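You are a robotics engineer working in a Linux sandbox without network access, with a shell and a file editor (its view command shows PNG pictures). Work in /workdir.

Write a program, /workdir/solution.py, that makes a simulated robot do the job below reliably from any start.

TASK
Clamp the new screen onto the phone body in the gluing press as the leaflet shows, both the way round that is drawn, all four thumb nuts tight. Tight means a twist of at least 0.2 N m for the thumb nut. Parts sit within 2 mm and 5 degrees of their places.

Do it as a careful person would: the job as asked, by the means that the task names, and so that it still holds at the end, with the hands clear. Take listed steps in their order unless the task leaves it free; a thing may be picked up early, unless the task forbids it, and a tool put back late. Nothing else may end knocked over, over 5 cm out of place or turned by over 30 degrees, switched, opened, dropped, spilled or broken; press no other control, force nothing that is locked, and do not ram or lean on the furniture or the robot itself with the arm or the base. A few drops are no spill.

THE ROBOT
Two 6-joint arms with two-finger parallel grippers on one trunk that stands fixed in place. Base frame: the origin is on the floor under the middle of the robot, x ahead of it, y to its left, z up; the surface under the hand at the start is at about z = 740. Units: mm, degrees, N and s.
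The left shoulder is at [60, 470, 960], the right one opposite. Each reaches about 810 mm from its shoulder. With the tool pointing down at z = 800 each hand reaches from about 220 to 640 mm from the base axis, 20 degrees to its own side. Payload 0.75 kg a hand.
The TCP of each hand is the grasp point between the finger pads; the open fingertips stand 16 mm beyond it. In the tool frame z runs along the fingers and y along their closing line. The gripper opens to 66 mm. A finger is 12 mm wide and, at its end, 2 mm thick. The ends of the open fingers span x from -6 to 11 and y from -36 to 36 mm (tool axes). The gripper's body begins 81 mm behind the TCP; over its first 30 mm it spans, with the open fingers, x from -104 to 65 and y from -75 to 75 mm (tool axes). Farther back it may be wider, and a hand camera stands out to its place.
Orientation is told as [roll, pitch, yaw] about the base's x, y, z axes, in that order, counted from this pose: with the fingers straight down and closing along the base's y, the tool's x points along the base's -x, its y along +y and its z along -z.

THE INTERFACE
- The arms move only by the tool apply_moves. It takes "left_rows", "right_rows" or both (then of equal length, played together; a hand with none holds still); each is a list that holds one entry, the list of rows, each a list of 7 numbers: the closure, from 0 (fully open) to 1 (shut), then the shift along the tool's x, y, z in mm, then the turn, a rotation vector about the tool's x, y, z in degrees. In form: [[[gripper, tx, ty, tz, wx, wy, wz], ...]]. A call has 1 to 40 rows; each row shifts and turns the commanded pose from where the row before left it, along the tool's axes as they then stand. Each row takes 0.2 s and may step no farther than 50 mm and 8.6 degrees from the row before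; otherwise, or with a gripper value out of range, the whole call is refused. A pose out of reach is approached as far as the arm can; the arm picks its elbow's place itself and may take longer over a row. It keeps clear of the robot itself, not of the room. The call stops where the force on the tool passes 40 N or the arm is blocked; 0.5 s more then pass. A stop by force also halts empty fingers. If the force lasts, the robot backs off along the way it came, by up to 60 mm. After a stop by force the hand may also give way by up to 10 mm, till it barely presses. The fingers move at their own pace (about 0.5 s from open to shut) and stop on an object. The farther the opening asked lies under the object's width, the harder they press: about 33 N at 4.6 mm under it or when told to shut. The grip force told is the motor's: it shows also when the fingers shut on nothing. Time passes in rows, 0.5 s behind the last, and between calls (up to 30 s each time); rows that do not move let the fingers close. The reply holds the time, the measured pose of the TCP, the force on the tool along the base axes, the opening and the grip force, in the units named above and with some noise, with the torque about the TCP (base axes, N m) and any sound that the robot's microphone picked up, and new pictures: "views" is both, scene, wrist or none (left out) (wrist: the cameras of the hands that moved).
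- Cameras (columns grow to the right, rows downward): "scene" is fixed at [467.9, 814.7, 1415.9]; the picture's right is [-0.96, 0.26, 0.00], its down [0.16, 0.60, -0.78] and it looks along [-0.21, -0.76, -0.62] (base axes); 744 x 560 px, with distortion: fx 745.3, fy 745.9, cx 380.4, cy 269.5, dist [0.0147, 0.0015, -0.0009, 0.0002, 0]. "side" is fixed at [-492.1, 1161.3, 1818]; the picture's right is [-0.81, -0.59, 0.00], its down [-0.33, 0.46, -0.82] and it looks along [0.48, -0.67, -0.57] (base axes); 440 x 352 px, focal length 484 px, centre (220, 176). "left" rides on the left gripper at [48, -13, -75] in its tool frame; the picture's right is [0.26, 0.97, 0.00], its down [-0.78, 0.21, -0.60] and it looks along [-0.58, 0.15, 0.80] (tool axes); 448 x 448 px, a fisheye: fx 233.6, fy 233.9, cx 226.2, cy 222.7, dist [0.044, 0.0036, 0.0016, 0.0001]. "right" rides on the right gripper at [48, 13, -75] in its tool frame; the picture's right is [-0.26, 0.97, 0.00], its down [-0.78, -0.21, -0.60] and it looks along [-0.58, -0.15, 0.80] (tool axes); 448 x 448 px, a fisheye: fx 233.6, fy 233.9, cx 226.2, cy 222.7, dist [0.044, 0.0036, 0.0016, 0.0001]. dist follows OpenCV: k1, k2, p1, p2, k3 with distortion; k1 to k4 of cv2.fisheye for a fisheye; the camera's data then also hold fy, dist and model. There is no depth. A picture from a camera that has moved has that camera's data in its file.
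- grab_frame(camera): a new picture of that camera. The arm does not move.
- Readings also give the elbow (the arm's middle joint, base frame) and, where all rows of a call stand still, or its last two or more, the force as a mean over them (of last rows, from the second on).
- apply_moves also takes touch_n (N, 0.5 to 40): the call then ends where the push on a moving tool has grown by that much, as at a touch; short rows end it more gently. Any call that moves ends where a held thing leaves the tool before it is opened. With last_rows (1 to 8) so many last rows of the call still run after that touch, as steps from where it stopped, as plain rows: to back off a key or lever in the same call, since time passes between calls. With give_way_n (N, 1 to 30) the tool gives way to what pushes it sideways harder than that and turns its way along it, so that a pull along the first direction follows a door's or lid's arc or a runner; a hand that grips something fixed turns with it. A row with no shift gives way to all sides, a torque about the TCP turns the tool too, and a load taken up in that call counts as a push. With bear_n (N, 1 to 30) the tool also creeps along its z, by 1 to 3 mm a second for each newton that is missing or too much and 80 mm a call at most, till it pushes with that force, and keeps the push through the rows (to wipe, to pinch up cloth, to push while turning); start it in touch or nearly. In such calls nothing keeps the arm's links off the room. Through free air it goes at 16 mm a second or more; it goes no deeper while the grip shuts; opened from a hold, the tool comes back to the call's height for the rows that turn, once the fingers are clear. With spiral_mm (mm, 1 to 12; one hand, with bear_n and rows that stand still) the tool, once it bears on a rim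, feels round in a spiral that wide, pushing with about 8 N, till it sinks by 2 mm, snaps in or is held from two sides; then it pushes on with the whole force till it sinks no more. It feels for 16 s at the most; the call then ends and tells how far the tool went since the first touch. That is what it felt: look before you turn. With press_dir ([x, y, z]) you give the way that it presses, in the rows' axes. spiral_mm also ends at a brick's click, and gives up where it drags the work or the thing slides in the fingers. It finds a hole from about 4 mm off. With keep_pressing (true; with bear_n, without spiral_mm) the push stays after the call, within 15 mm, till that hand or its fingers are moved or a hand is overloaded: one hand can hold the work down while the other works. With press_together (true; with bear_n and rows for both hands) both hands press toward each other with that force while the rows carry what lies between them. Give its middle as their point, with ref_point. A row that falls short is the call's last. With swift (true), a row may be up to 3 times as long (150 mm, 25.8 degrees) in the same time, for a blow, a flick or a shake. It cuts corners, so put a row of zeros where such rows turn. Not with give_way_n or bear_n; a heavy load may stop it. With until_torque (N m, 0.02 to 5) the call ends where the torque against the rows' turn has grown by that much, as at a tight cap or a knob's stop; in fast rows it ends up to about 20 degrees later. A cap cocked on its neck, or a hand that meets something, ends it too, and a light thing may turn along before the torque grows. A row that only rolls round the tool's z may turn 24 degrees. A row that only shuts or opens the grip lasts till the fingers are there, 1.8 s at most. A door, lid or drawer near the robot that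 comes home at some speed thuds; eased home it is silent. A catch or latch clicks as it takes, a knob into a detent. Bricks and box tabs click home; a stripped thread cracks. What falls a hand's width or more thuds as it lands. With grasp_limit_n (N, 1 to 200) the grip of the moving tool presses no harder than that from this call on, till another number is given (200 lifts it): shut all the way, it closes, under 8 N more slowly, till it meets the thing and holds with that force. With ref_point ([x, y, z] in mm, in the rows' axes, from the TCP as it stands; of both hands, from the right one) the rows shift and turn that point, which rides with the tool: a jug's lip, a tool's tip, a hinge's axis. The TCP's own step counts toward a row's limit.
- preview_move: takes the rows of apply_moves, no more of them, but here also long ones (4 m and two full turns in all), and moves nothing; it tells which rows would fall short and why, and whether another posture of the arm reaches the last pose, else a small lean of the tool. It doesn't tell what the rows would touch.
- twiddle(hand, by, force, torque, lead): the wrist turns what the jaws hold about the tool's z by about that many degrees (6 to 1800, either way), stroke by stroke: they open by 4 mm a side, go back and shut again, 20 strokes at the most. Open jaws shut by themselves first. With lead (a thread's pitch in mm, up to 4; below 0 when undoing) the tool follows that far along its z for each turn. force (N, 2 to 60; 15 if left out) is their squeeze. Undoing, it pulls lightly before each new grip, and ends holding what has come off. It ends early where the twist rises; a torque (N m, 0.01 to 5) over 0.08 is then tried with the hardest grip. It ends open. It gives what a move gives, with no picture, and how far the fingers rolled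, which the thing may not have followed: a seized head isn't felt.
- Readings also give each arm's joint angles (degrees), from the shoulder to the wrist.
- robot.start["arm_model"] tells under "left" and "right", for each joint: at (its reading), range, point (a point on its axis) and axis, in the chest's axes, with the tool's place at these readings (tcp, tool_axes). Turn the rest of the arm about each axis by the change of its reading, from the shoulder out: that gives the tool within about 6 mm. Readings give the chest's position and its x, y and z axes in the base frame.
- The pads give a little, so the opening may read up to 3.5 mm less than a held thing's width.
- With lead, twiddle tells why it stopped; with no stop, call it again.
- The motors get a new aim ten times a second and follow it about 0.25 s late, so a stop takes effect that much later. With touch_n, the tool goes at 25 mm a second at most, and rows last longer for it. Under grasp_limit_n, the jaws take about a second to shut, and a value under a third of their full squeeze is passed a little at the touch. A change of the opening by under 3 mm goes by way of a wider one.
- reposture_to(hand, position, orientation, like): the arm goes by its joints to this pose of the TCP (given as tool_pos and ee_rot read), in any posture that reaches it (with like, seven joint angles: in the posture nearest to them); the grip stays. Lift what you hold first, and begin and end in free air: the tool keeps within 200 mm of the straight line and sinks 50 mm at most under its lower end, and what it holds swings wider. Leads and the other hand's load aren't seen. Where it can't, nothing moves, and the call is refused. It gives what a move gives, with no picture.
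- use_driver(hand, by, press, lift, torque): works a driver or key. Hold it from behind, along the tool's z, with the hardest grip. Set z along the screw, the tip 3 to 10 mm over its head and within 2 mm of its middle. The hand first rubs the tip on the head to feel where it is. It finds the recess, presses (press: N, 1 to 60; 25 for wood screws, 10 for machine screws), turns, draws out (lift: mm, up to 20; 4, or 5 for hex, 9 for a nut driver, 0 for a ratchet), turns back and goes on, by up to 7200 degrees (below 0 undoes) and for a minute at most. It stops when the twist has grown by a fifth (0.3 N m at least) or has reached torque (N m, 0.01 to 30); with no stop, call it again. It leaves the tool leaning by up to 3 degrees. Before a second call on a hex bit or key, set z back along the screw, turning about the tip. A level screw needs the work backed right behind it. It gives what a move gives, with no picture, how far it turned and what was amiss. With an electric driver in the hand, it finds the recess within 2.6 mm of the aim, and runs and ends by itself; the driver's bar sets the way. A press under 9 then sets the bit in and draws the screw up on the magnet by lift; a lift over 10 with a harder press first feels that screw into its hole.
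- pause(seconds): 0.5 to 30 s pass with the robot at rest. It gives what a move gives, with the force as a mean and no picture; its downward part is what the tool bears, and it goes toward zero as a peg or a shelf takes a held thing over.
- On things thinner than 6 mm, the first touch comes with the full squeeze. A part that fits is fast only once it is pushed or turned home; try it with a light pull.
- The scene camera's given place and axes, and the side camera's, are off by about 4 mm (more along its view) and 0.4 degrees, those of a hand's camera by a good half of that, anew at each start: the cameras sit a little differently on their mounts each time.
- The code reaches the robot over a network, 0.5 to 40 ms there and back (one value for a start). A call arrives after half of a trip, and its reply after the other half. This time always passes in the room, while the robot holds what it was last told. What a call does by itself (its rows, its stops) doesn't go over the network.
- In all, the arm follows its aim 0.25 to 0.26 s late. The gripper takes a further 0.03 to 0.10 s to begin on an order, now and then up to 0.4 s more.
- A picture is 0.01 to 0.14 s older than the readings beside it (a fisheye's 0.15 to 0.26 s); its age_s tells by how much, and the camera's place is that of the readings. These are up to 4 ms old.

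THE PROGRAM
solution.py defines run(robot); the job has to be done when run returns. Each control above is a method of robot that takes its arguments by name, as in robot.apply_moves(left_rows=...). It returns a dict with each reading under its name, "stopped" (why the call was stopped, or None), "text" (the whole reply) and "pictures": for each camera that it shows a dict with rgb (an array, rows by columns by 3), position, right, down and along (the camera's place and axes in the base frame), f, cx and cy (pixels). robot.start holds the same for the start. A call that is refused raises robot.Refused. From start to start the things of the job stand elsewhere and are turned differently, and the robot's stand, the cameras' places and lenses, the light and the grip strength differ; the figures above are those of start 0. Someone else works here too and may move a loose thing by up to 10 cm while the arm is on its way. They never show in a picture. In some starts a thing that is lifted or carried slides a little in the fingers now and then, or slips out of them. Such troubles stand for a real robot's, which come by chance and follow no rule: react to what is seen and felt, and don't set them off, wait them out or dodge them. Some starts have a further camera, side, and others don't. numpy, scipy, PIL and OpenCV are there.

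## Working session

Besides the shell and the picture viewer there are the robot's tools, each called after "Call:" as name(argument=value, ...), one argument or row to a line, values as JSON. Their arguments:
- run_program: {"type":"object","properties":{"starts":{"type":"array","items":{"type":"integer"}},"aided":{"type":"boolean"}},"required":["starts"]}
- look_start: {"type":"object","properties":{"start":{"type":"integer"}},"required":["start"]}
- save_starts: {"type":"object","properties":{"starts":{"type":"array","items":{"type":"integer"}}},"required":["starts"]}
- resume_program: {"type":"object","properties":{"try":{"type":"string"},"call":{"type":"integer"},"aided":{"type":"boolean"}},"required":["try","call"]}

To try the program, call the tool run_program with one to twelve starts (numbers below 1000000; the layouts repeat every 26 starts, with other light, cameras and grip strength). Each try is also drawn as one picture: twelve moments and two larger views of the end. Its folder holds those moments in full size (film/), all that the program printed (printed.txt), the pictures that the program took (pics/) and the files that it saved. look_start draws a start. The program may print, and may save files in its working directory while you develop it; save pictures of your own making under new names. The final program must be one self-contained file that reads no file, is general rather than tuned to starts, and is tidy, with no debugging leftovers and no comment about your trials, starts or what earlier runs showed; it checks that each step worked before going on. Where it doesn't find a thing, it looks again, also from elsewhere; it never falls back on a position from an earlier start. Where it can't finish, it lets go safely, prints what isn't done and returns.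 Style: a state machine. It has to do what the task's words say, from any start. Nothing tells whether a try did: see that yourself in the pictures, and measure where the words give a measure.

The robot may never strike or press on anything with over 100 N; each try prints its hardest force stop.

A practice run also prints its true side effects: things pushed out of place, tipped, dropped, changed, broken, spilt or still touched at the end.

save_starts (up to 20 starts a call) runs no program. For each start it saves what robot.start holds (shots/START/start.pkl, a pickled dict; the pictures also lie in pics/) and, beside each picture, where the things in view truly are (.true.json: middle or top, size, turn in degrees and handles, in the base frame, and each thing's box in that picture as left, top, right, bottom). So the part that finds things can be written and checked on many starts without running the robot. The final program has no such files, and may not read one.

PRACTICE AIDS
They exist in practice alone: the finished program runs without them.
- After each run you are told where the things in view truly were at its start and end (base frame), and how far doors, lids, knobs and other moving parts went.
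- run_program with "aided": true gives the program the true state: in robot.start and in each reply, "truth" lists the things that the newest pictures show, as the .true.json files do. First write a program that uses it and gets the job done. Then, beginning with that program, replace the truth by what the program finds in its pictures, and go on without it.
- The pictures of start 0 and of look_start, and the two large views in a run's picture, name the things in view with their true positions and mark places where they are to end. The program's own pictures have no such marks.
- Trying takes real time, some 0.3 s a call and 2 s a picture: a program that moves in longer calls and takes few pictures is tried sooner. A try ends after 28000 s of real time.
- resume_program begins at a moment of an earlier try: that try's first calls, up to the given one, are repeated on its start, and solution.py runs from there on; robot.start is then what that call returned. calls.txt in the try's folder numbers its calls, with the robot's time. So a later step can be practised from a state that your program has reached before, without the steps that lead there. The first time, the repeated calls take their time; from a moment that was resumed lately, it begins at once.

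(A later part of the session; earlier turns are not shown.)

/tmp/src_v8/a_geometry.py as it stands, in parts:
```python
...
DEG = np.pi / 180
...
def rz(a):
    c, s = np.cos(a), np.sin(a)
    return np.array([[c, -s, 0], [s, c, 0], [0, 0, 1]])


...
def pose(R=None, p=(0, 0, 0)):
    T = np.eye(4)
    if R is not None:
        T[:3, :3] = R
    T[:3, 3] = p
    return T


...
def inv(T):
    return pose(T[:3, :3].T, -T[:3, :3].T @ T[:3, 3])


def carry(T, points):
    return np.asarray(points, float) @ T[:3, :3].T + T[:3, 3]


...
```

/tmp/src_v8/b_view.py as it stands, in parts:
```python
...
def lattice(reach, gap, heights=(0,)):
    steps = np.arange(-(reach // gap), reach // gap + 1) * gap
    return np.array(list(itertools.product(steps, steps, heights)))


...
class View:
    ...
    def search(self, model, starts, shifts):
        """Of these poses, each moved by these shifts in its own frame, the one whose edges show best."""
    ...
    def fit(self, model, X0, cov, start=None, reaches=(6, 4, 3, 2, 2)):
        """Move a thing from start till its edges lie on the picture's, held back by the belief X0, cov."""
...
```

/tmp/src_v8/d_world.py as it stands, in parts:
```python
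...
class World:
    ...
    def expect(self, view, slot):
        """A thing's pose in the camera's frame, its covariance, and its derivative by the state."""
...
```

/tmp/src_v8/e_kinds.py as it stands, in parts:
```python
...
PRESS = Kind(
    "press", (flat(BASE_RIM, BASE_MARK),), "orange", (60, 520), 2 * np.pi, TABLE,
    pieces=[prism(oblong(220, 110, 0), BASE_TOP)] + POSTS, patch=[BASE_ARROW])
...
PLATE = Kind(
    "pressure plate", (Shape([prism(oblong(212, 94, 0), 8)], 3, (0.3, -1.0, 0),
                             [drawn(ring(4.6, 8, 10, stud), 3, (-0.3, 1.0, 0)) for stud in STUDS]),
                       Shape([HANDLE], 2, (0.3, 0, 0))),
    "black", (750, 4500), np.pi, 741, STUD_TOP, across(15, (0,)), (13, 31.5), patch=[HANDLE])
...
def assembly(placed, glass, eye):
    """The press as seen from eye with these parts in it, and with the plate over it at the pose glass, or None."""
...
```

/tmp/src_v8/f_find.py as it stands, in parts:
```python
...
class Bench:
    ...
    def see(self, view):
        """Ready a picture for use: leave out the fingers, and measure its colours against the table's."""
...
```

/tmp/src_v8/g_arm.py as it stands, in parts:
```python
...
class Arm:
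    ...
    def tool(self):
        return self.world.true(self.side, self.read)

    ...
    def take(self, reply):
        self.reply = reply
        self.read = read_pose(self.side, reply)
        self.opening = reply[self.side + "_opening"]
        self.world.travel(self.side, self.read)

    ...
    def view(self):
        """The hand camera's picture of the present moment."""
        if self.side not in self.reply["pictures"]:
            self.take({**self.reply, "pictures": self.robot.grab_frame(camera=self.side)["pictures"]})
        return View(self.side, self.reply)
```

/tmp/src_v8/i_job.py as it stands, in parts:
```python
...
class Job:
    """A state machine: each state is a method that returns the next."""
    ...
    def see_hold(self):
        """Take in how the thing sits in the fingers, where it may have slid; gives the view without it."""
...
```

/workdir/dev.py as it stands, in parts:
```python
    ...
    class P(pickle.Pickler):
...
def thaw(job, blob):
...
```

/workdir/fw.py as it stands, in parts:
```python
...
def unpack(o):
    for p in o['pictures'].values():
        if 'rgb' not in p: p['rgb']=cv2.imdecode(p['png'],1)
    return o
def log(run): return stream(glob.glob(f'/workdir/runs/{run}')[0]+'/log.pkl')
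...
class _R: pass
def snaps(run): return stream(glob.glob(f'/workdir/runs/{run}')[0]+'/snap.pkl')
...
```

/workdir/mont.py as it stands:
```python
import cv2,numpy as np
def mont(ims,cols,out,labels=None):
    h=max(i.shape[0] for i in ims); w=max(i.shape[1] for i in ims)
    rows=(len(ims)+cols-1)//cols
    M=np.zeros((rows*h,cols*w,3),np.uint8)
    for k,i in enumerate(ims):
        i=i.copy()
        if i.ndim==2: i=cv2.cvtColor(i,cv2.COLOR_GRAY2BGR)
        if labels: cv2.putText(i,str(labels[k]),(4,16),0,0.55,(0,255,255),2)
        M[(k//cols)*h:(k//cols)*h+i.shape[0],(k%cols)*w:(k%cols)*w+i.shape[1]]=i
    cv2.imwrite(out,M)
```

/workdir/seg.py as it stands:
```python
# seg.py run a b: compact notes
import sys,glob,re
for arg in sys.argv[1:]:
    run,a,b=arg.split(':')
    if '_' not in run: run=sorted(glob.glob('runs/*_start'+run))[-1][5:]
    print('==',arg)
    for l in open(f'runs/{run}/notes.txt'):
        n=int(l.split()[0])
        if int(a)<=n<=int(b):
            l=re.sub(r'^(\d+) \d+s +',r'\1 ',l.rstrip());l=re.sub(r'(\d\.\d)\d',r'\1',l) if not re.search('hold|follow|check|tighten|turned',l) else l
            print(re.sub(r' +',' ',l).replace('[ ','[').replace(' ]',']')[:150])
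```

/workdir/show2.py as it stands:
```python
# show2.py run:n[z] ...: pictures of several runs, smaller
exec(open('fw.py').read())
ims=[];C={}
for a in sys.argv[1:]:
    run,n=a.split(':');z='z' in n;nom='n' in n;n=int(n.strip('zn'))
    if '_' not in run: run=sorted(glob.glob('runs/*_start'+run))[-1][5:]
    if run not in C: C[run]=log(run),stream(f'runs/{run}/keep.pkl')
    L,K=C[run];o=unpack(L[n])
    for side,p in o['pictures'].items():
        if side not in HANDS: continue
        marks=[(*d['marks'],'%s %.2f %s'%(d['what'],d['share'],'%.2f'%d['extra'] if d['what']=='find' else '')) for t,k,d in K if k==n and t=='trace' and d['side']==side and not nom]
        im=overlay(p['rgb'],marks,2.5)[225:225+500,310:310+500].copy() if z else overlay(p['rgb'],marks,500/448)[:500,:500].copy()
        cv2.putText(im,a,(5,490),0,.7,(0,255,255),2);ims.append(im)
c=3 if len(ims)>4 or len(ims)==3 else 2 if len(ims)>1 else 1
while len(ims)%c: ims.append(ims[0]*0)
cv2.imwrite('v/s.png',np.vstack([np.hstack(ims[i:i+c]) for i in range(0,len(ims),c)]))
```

View /workdir/v/s.png

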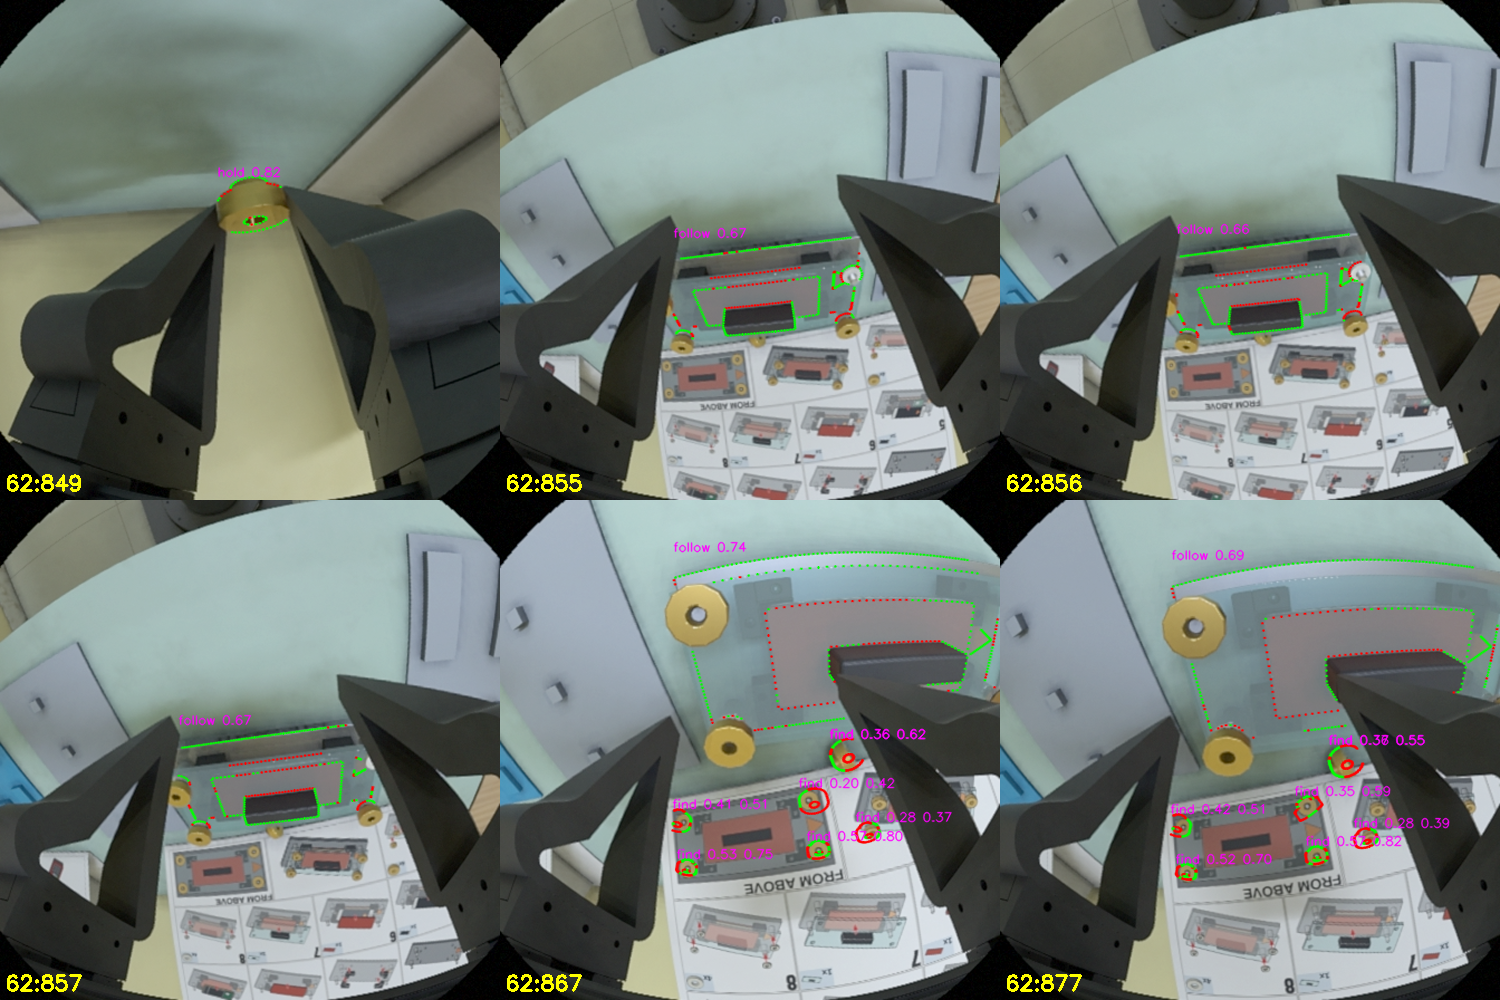

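View /workdir/runs/025_start62/film.png

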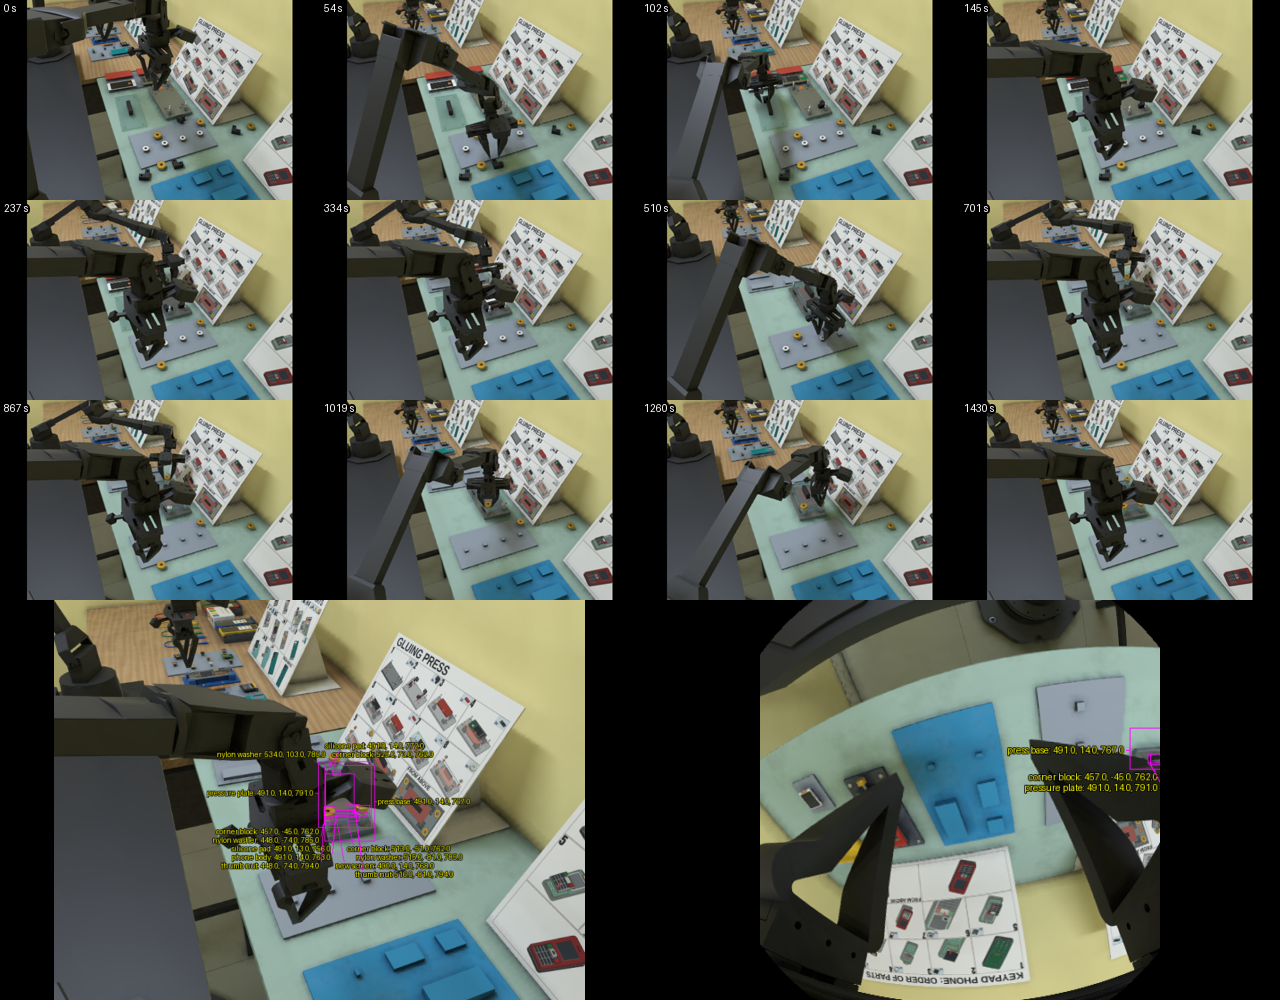

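```bash
cd /workdir && cat > t111.py <<'EOF'
exec(open('fw.py').read())
import re
for r in sorted(glob.glob('runs/019_*')+glob.glob('runs/02[015]_*')):
    if not os.path.exists(r+'/notes.txt'): continue
    N=open(r+'/notes.txt').read().split('\n');L=None;seen=-9
    for i,l in enumerate(N):
        if 'TROUBLE' in l and ('left the tool' in l or 'not in the fingers' in l):
            n=int(l.split()[0])
            if n-seen<3: continue
            seen=n
            prev=[k for k in range(i) if 'gripped' in N[k]]
            if not prev: continue
            g=N[prev[-1]];ng=int(g.split()[0])
            if n-ng>4 or any('first stroke' in x for x in N[prev[-1]:i]): continue
            plan=[x for x in N[:i] if ' plan ' in x][-1]
            oh=[x.split()[-1] for x in N[prev[-1]:i] if 'overhang' in x]
            L=L or log(r[5:])
            if n>=len(L): continue
            side='left' if ' left cost' in plan else 'right'
            p0,p1=np.array(L[ng][side+'_tool_pos']),np.array(L[n][side+'_tool_pos'])
            rows=L[n]['call'][1].get(side+'_rows',[[]])[0]
            m=re.search(r'row (\d+)',l)
            print(r[5:],n-ng,plan.split()[3:5],'lean',re.search(r'lean (\d+)',plan).group(1),'oh',oh,'t %.1f'%(L[n]['clock']-L[ng]['clock']),'row',m and m.group(1),'of',len(rows),p0.round(),p1.round(),'d %.0f'%np.linalg.norm(p1-p0))
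EOF
python t111.py
```

```text
019_start14 2 ['phone', 'body'] lean 0 oh ['-0.93'] t 6.9 row 25 of 31 [548. 190. 770.] [552. 262. 794.] d 75
021_start28 1 ['thumb', 'nut'] lean 14 oh [] t 1.4 row None of 4 [ 493. -202.  759.] [ 491. -205.  781.] d 23
021_start28 2 ['thumb', 'nut'] lean 7 oh ['-0.75'] t 3.5 row 9 of 9 [ 408. -196.  757.] [352.  -1. 770.] d 203
021_start31 2 ['thumb', 'nut'] lean 0 oh ['-1.36'] t 2.5 row 3 of 8 [ 448. -255.  758.] [ 442. -245.  779.] d 24
021_start36 4 ['corner', 'block'] lean 21 oh ['-3.32'] t 12.6 row 2 of 2 [ 652. -247.  758.] [324. -47. 781.] d 385
021_start36 2 ['screen', '[342.73'] lean 21 oh ['-0.58'] t 3.7 row 9 of 20 [353. 191. 765.] [401. 136. 814.] d 87
021_start39 2 ['silicone', 'pad'] lean 7 oh ['1.04'] t 4.8 row 15 of 19 [313. 371. 766.] [429. 166. 809.] d 240
021_start47 1 ['pressure', 'plate'] lean 0 oh [] t 1.3 row None of 4 [276.  70. 768.] [276.  70. 796.] d 29
025_start62 2 ['thumb', 'nut'] lean 39 oh ['-4.88'] t 6.4 row 22 of 26 [ 713. -242.  762.] [455.  94. 961.] d 468
025_start63 1 ['thumb', 'nut'] lean 14 oh [] t 1.3 row None of 4 [ 585. -218.  760.] [ 585. -217.  788.] d 29
025_start64 1 ['thumb', 'nut'] lean 33 oh [] t 1.3 row None of 4 [ 660. -289.  762.] [ 659. -289.  786.] d 24
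025_start67 2 ['pressure', 'plate'] lean 14 oh ['-13.79'] t 4.6 row 14 of 32 [336. -24. 768.] [387. -23. 829.] d 79
```

```bash
cd /workdir && cat > t112.py <<'EOF'
# first looks at the press in insert/check/screw states: does a wide refit find a better fit?
exec(open('fw.py').read())
from multiprocessing import Pool
def one(r):
    out=[]
    L=log(r);S=snaps(r);r0=_R();r0.start=unpack(L[0])
    for k,(n,name,blob) in enumerate(S[:-1]):
        if name not in ('insert','screw','tighten'): continue
        m=next((i for i in range(n+1,min(S[k+1][0]+1,len(L))) if L[i]['pictures']),None)
        if m is None: continue
        J=Job(r0);thaw(J,blob)
        side=list(L[m]['pictures'])[0]
        if name=='insert' and side!=J.arm.side: continue
        J.arm=J.arms[side];J.arm.take(unpack(L[m]))
        try: view=J.see_hold() if name=='insert' else J.see()
        except Trouble: continue
        b=J.bench;placed=list(b.placed.values());glass=next((t.pose for t in placed if t.kind is PLATE),None)
        if J.hold is not None and J.plan.thing.kind is PLATE: glass=inv(b.press)@J.arm.tool@J.hold
        X0,Sg,_=J.world.expect(view,'press');model=assembly(placed,glass,inv(X0)[:3,3])
        stray=0;reach=np.clip(3*np.sqrt(Sg[0,0]+Sg[1,1]),4,18);swing=min(3*np.sqrt(Sg[5,5]),12*DEG)
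        nn,lift=int(swing*PRESS.radius/2),min(reach/3,4)
        X=view.search(model,[X0@pose(rz(swing*k/max(nn,1))) for k in range(-nn,nn+1)],lattice(reach,max(1.5,reach/18),(-lift,0,lift)))
        f=view.fit(model,X0,Sg,X,(4,3,2,2))
        W=(16,12,8,6,4,3,2,2)
        g=view.fit(model,X0,Sg,f.X,W);h=view.fit(model,X0,Sg,X0,W)
        pl=(J.plan.place.pose if name=='insert' else J.nut.pose)[:3,3]
        d=lambda a:np.linalg.norm((carry(inv(f.X)@a.X,pl)-pl)[:2])
        out.append((r,m,name,J.plan.thing.kind.name,f.share,f.count,g.count,d(g),h.count,d(h)))
        for p in L[m]['pictures'].values(): p.pop('rgb',None)
    return out
if __name__=='__main__':
    R=[r[5:] for r in sorted(glob.glob('runs/025_*')+glob.glob('runs/021_*'))]
    with Pool(4) as P: O=sum(P.map(one,R),[])
    pickle.dump(O,open('/tmp/O112.pkl','wb'))
    print(len(O))
    for o in O:
        if max(o[6],o[8])>1.08*o[5]: print(o[0],o[1],o[2],o[3][-6:],'%.2f %d | %d %.1f | %d %.1f'%o[4:])
EOF
nproc; time python t112.py
```

```text
2
650
021_start28 219 insert screen 0.69 178 | 202 0.4 | 201 0.4
021_start29 615 screw mb nut 0.29 70 | 76 0.2 | 77 0.2
021_start36 257 insert ne pad 0.49 93 | 108 0.3 | 108 0.3
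021_start36 455 insert mb nut 0.55 143 | 158 0.5 | 157 0.5
021_start39 179 insert screen 0.61 137 | 168 0.5 | 168 0.5
021_start42 156 insert e body 0.62 109 | 122 0.3 | 123 0.3
021_start46 220 insert ne pad 0.60 211 | 234 0.2 | 233 0.2
021_start47 167 insert screen 0.62 178 | 213 0.5 | 214 0.5
021_start56 161 insert ne pad 0.58 86 | 107 1.1 | 108 1.1
025_start60 211 insert screen 0.72 219 | 239 0.4 | 239 0.4
025_start61 317 insert washer 0.64 97 | 111 0.3 | 111 0.3
025_start62 214 insert ne pad 0.55 86 | 108 0.4 | 109 0.4
025_start63 23 insert  block 0.58 81 | 130 1.8 | 130 1.8
025_start67 135 insert ne pad 0.46 67 | 92 1.0 | 92 1.1
025_start67 628 insert mb nut 0.60 134 | 146 0.2 | 145 0.2
025_start67 668 insert mb nut 0.12 29 | 49 3.3 | 38 16.0
025_start67 742 screw mb nut 0.59 147 | 161 0.5 | 160 0.6
025_start67 919 tighten mb nut 0.55 134 | 147 0.4 | 148 0.4
025_start70 35 insert  block 0.63 114 | 166 6.9 | 114 0.0
real	0m37.239s
user	1m8.178s
sys	0m2.832s
```

```bash
cd /workdir && python seg.py 67:640:672 | grep -v "aim [123]\|STATE choose" | cut -c1-125 | head -64; python seg.py 64:553:564 | cut -c1-125 | head -30
```

```text
== 67:640:672
640 lower: left -0.7 pushed 0.0 [-1.2 -0.5]
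640 not in [-1.2 -0.5 5.6 -0.5 -0.9 0.6]
642 hold thumb nut 0.74 34 [0.33 -0.35 2.92 -1.66 -0.9 0.01]
642 follow press 0.69 132 [-1.21 -2.12 -0.43 0.18 -0.13 1.73]
642 aim 0 [-1.5 -0.6 0. -1.9 0.4 1.8] height -1.7
642 lower: left 3.3 pushed 0.0 [-1.1 -1.0]
643 lower: left 2.8 pushed 2.3 [-0.5 -1.6]
644 lower: left 2.7 pushed 5.3 [-0.7 -1.5]
645 lower: left 2.5 pushed 9.2 [-1.0 -1.3]
646 first stroke 21 [2.4 3.2 3.9] 0.0
647 pulled up 6.4 22.3
648 pulled again 13.0 22.3
648 not in [11.5 4.8 -9.0 0.1 -3.4 150.2]
650 hold thumb nut 0.74 31 [-0.58 1.19 2.19 -2.76 -1.57 0.]
650 follow press 0.68 136 [-1.07 -2.1 0.57 0.89 -0.02 1.23]
650 aim 0 [-1.5 -0.8 0. -2.5 0.8 1.5] height -1.5
650 lower: left 3.5 pushed 0.0 [-1.2 -1.2]
651 lower: left 1.3 pushed 0.0 [-3.8 -0.4]
652 lower: left 1.2 pushed 1.9 [-3.9 -0.4]
653 lower: left 1.3 pushed 4.9 [-3.8 -0.4]
654 lower: left 1.2 pushed 8.9 [-3.9 -0.4]
655 first stroke 23 [0.8 5.9 -4.0] 0.0
656 pulled up 39.3 21.9
656 not in [2.6 17.3 -39.4 -3.2 1.5 157.2]
657 STATE insert
658 hold thumb nut 0.90 36 [-0.72 1.14 2.74 -3.86 -2.26 0.01]
658 follow press 0.22 54 [-9.51 4.39 0.88 -0.1 0.05 0.18]
658 STATE seek_press
659 stopped stopped in row 5 (left hand): the force on the tool passed its limit at 40 N (the readings are from after the sto
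659 TROUBLE the left arm was stopped: stopped in row 5 (left hand): the force on the tool passed its limit at 40 N (the readi
659 STATE recover
662 STATE insert
663 hold thumb nut 0.95 39 [-0.38 0.45 0.59 -2.37 -1.42 0.01]
663 follow press 0.22 55 [-11.84 2.92 0.31 -0.08 0.14 2.15]
663 STATE seek_press
664 stopped stopped in row 4 (left hand): the force on the tool passed its limit at 40 N (the readings are from after the sto
664 TROUBLE the left arm was stopped: stopped in row 4 (left hand): the force on the tool passed its limit at 40 N (the readi
664 STATE recover
667 STATE insert
668 hold thumb nut 0.93 38 [-0.31 0.15 -0.09 -2.28 -1.43 0.02]
668 follow press 0.20 50 [-6.8 -13.92 -0.16 -0.07 0.06 0.27]
668 STATE seek_press
669 stopped stopped in row 3 (left hand): the force on the tool passed its limit at 40 N (the readings are from after the sto
669 TROUBLE the left arm was stopped: stopped in row 3 (left hand): the force on the tool passed its limit at 40 N (the readi
669 STATE recover
672 STATE insert
== 64:553:564
553 aim 0 [-0.5 0.6 0. -0.4 -1.1 1.4] height 13.2
553 lower: left 13.2 pushed 0.0 [-5.5 -0.8]
554 lower: left 13.2 pushed 4.0 [-5.5 -0.8]
555 lower: left 13.3 pushed 8.1 [-5.5 -0.9]
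556 aim 0 [-0.3 0.4 0. -0.3 -0.9 1.0] height 13.3
556 lower: left 13.3 pushed 0.0 [-5.4 -1.0]
557 lower: left 13.3 pushed 4.0 [-5.3 -1.0]
558 lower: left 13.3 pushed 8.0 [-5.3 -1.0]
560 stopped stopped in row 1 (right hand): the force on the tool passed its limit at 45 N (the readings are from after the st
560 TROUBLE the right arm was stopped: stopped in row 1 (right hand): the force on the tool passed its limit at 45 N (the rea
560 STATE recover
563 STATE choose
563 plan washer [534.1 -255.2 745.4] right cost 10.9 lean 33 width 20 place [-92. 34.3]
563 STATE approach
564 found off by [1.9 2.5 0.0] lean 0
564 plan washer [536.1 -252.7 745.5] right cost 10.9 lean 33 width 20 place [-92. 34.3]
564 STATE grasp
```

```bash
cd /workdir && python seg.py 67:618:640 | grep -v "aim [123]\|STATE choose\|lower" | cut -c1-125 | head -30; python seg.py 67:672:690 | grep -v "aim\|lower" | cut -c1-125 | head -24; python show2.py 67:629 67:642 67:650 67:658 67:663 67:668
```

```text
== 67:618:640
619 plan thumb nut [334.6 36.8 740.2] left cost 3.1 lean 14 width 26 place [-92. 34.3]
619 STATE approach
621 found off by [0.5 0.7 -1.2] lean 0
621 plan thumb nut [335.1 37.6 739.0] left cost 3.1 lean 14 width 26 place [-92. 34.3]
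621 STATE grasp
622 follow thumb nut 0.82 61 [-0.24 0.27 -1.61 -0.16 -0.22 -0.06]
623 aim 0 [3.8 -5.4 0. -1.3 -1. 0.1] height 5.9
626 gripped 25.8 [0.0 1.1 -0.4 0.3 -0.0 0.0]
627 hold thumb nut 0.96 48 [0.07 0.08 1.88 0.45 0.26 -0.01]
627 overhang -1.2
627 STATE insert
628 hold thumb nut 0.92 46 [-0.28 0.39 0.4 0.38 0.18 -0.01]
628 follow press 0.60 134 [4.09 6.9 3.68 0.53 -0.39 0.31]
629 hold thumb nut 0.96 48 [-0.17 0.22 0.16 0.45 0.24 0.]
629 follow press 0.71 163 [-0.09 -1.18 -0.86 -0.34 0.01 -0.13]
629 aim 0 [1.3 -0.9 -0. -0.1 -0.6 -0.3] height 29.2
633 first stroke 18 [7.6 9.3 6.4] 0.0
634 pulled up 4.2 25.9
635 pulled again 16.0 25.9
635 not in [8.5 7.7 -9.5 0.3 -1.3 134.6]
637 hold thumb nut 0.89 42 [-0.19 0.48 1.81 -0.12 -0. 0.02]
637 follow press 0.84 163 [-1.84 -3.85 -0.33 0.21 0.39 0.65]
637 aim 0 [-0.2 0.1 0. -0.4 -0.9 0.2] height 0.2
640 not in [-1.2 -0.5 5.6 -0.5 -0.9 0.6]
== 67:672:690
672 STATE insert
673 hold thumb nut 0.83 35 [0.48 -0.17 0.25 2.66 1.7 -0.04]
673 follow press 0.49 80 [-7.18 -2.13 0.29 0.21 0.09 2.94]
674 hold thumb nut 0.76 32 [0.1 -0.16 -0.29 0.81 0.51 0.01]
674 follow press 0.48 90 [-0.62 -0.51 0.03 -0.01 0.12 0.02]
679 first stroke 36 [-5.4 2.3 -11.6] -0.0
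680 pulled up 47.3 21.4
680 not in [-12.0 7.6 -47.6 4.4 1.8 -60.0]
683 hold thumb nut 0.76 32 [-0.3 0.45 0.56 0.01 0.04 0.]
683 follow press 0.45 112 [1.9 1.52 0.45 0.02 -0.08 0.62]
687 not in [-7.2 6.1 -20.5 2.1 2.3 0.4]
689 hold thumb nut 0.79 33 [-0.04 0.05 0.08 0.07 0.07 0.01]
689 follow press 0.50 101 [-1.29 -0.27 -0.59 0.12 0.16 -0.2]
```

View /workdir/v/s.png

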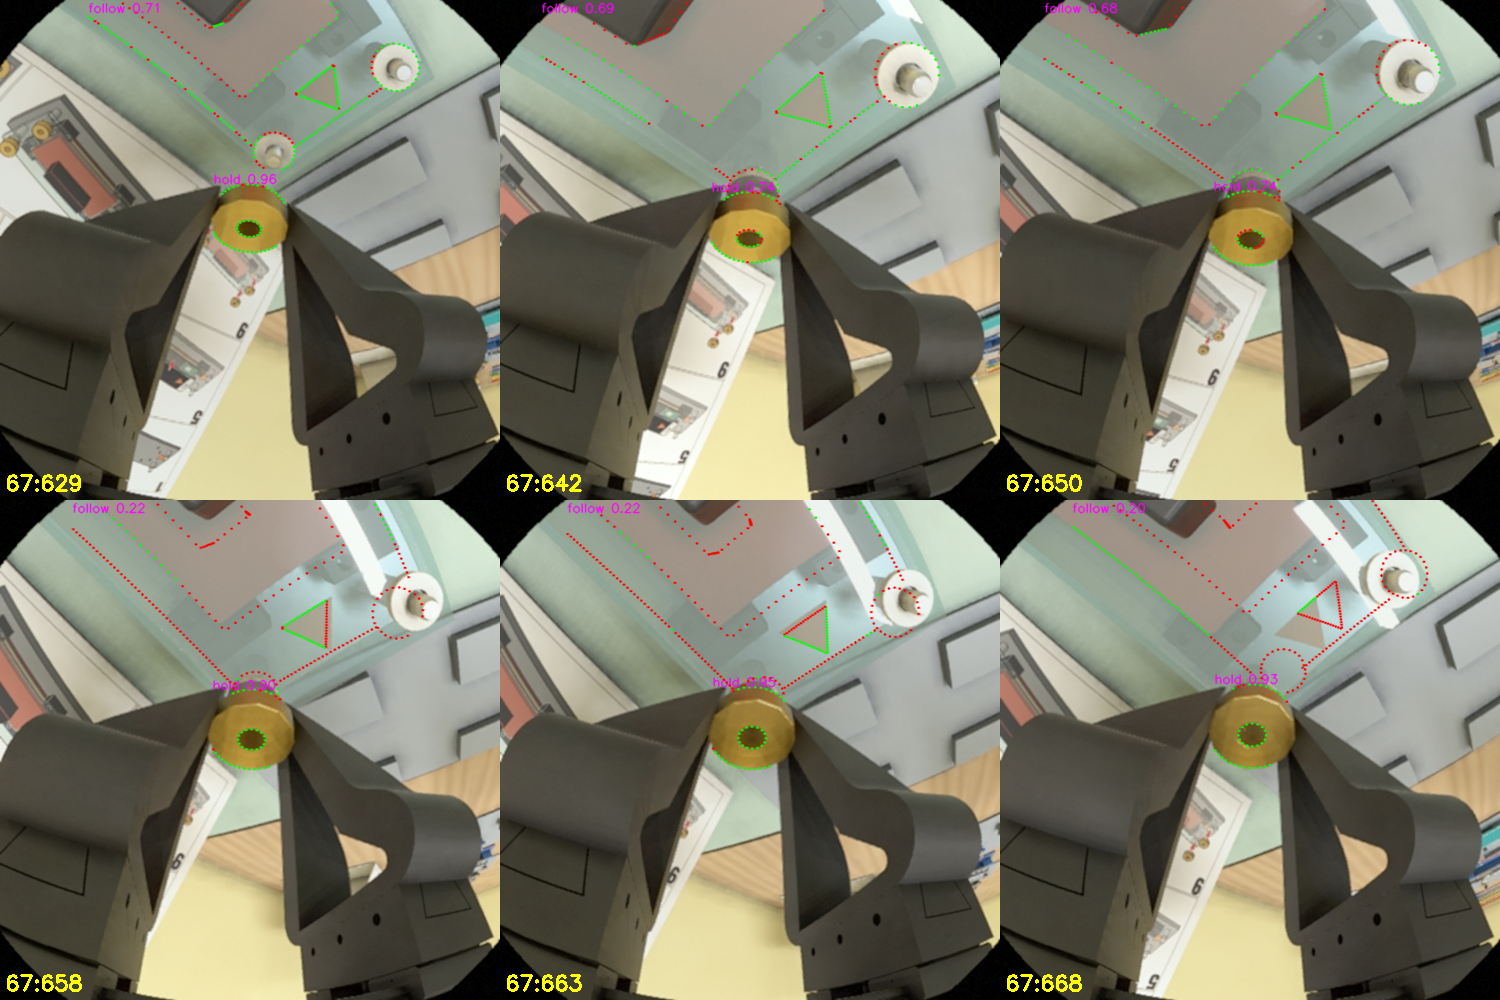

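```bash
cd /workdir && ls && wc -l src/*.py && cat build.sh subs.py
```

```text
build.sh
cam.py
dev.py
e1.py
e2.py
e3.py
e4.py
e5.py
e6.py
exp.py
exp_body.py
exp_ik.py
exp_nut.py
exp_shove.py
fit5.pkl
fit6.pkl
fw.py
lib
mkres.py
mont.py
p1.py
p2.py
pics
plot.py
replay.py
res.py
runs
seg.py
shots
show.py
show2.py
solution.py
src
st.py
start0
subs.py
t1.py
t10.py
t100.py
t101.py
t102.py
t103.py
t104.py
t105.py
t106.py
t107.py
t108.py
t109.py
t11.py
t110.py
t111.py
t112.py
t12.py
t13.py
t14.py
t15.py
t16.py
t17.py
t18.py
t19.py
t2.py
t20.py
t21.py
t22.py
t23.py
t24.py
t25.py
t26.py
t27.py
t28.py
t29.py
t3.py
t30.py
t31.py
t32.py
t33.py
t34.py
t35.py
t36.py
t37.py
t38.py
t39.py
t4.py
t40.py
t41.py
t42.py
t43.py
t44.py
t45.py
t46.py
t47.py
t48.py
t49.py
t5.py
t50.py
t51.py
t52.py
t53.py
t54.py
t55.py
t56.py
t57.py
t58.py
t59.py
t6.py
t60.py
t61.py
t62.py
t63.py
t64.py
t65.py
t66.py
t67.py
t68.py
t69.py
t7.py
t70.py
t71.py
t72.py
t73.py
t74.py
t75.py
t76.py
t77.py
t78.py
t79.py
t8.py
t80.py
t81.py
t82.py
t83.py
t84.py
t85.py
t86.py
t87.py
t88.py
t89.py
t9.py
t90.py
t91.py
t92.py
t93.py
t94.py
t95.py
t96.py
t97.py
t98.py
t99.py
v
w17.pkl
z.py
   205 src/a_geometry.py
   206 src/b_view.py
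    92 src/c_shapes.py
    93 src/d_world.py
   166 src/e_kinds.py
   288 src/f_find.py
   210 src/g_arm.py
   149 src/h_plan.py
   681 src/i_job.py
  2090 total
#!/bin/bash
# build.sh [experiment files]: dev build; build.sh final: strips dev lines
cd /workdir
if [ "$1" = final ]; then cat src/[a-z]_*.py | grep -v '# DEV' > solution.py
else (cat src/[a-z]_*.py; echo; echo "_ALL_STEPS = STEPS"; [ -n "$1" ] && cat "$@"; cat dev.py) > solution.py; fi
python -m pyflakes solution.py 2>/dev/null; python -c "import ast;ast.parse(open('solution.py').read())"
def sub(path, *pairs):
    path='/workdir/src/'+path
    s=open(path).read()
    for a,b in pairs:
        assert s.count(a)==1,(path,s.count(a),a)
        s=s.replace(a,b)
    open(path,'w').write(s)
```

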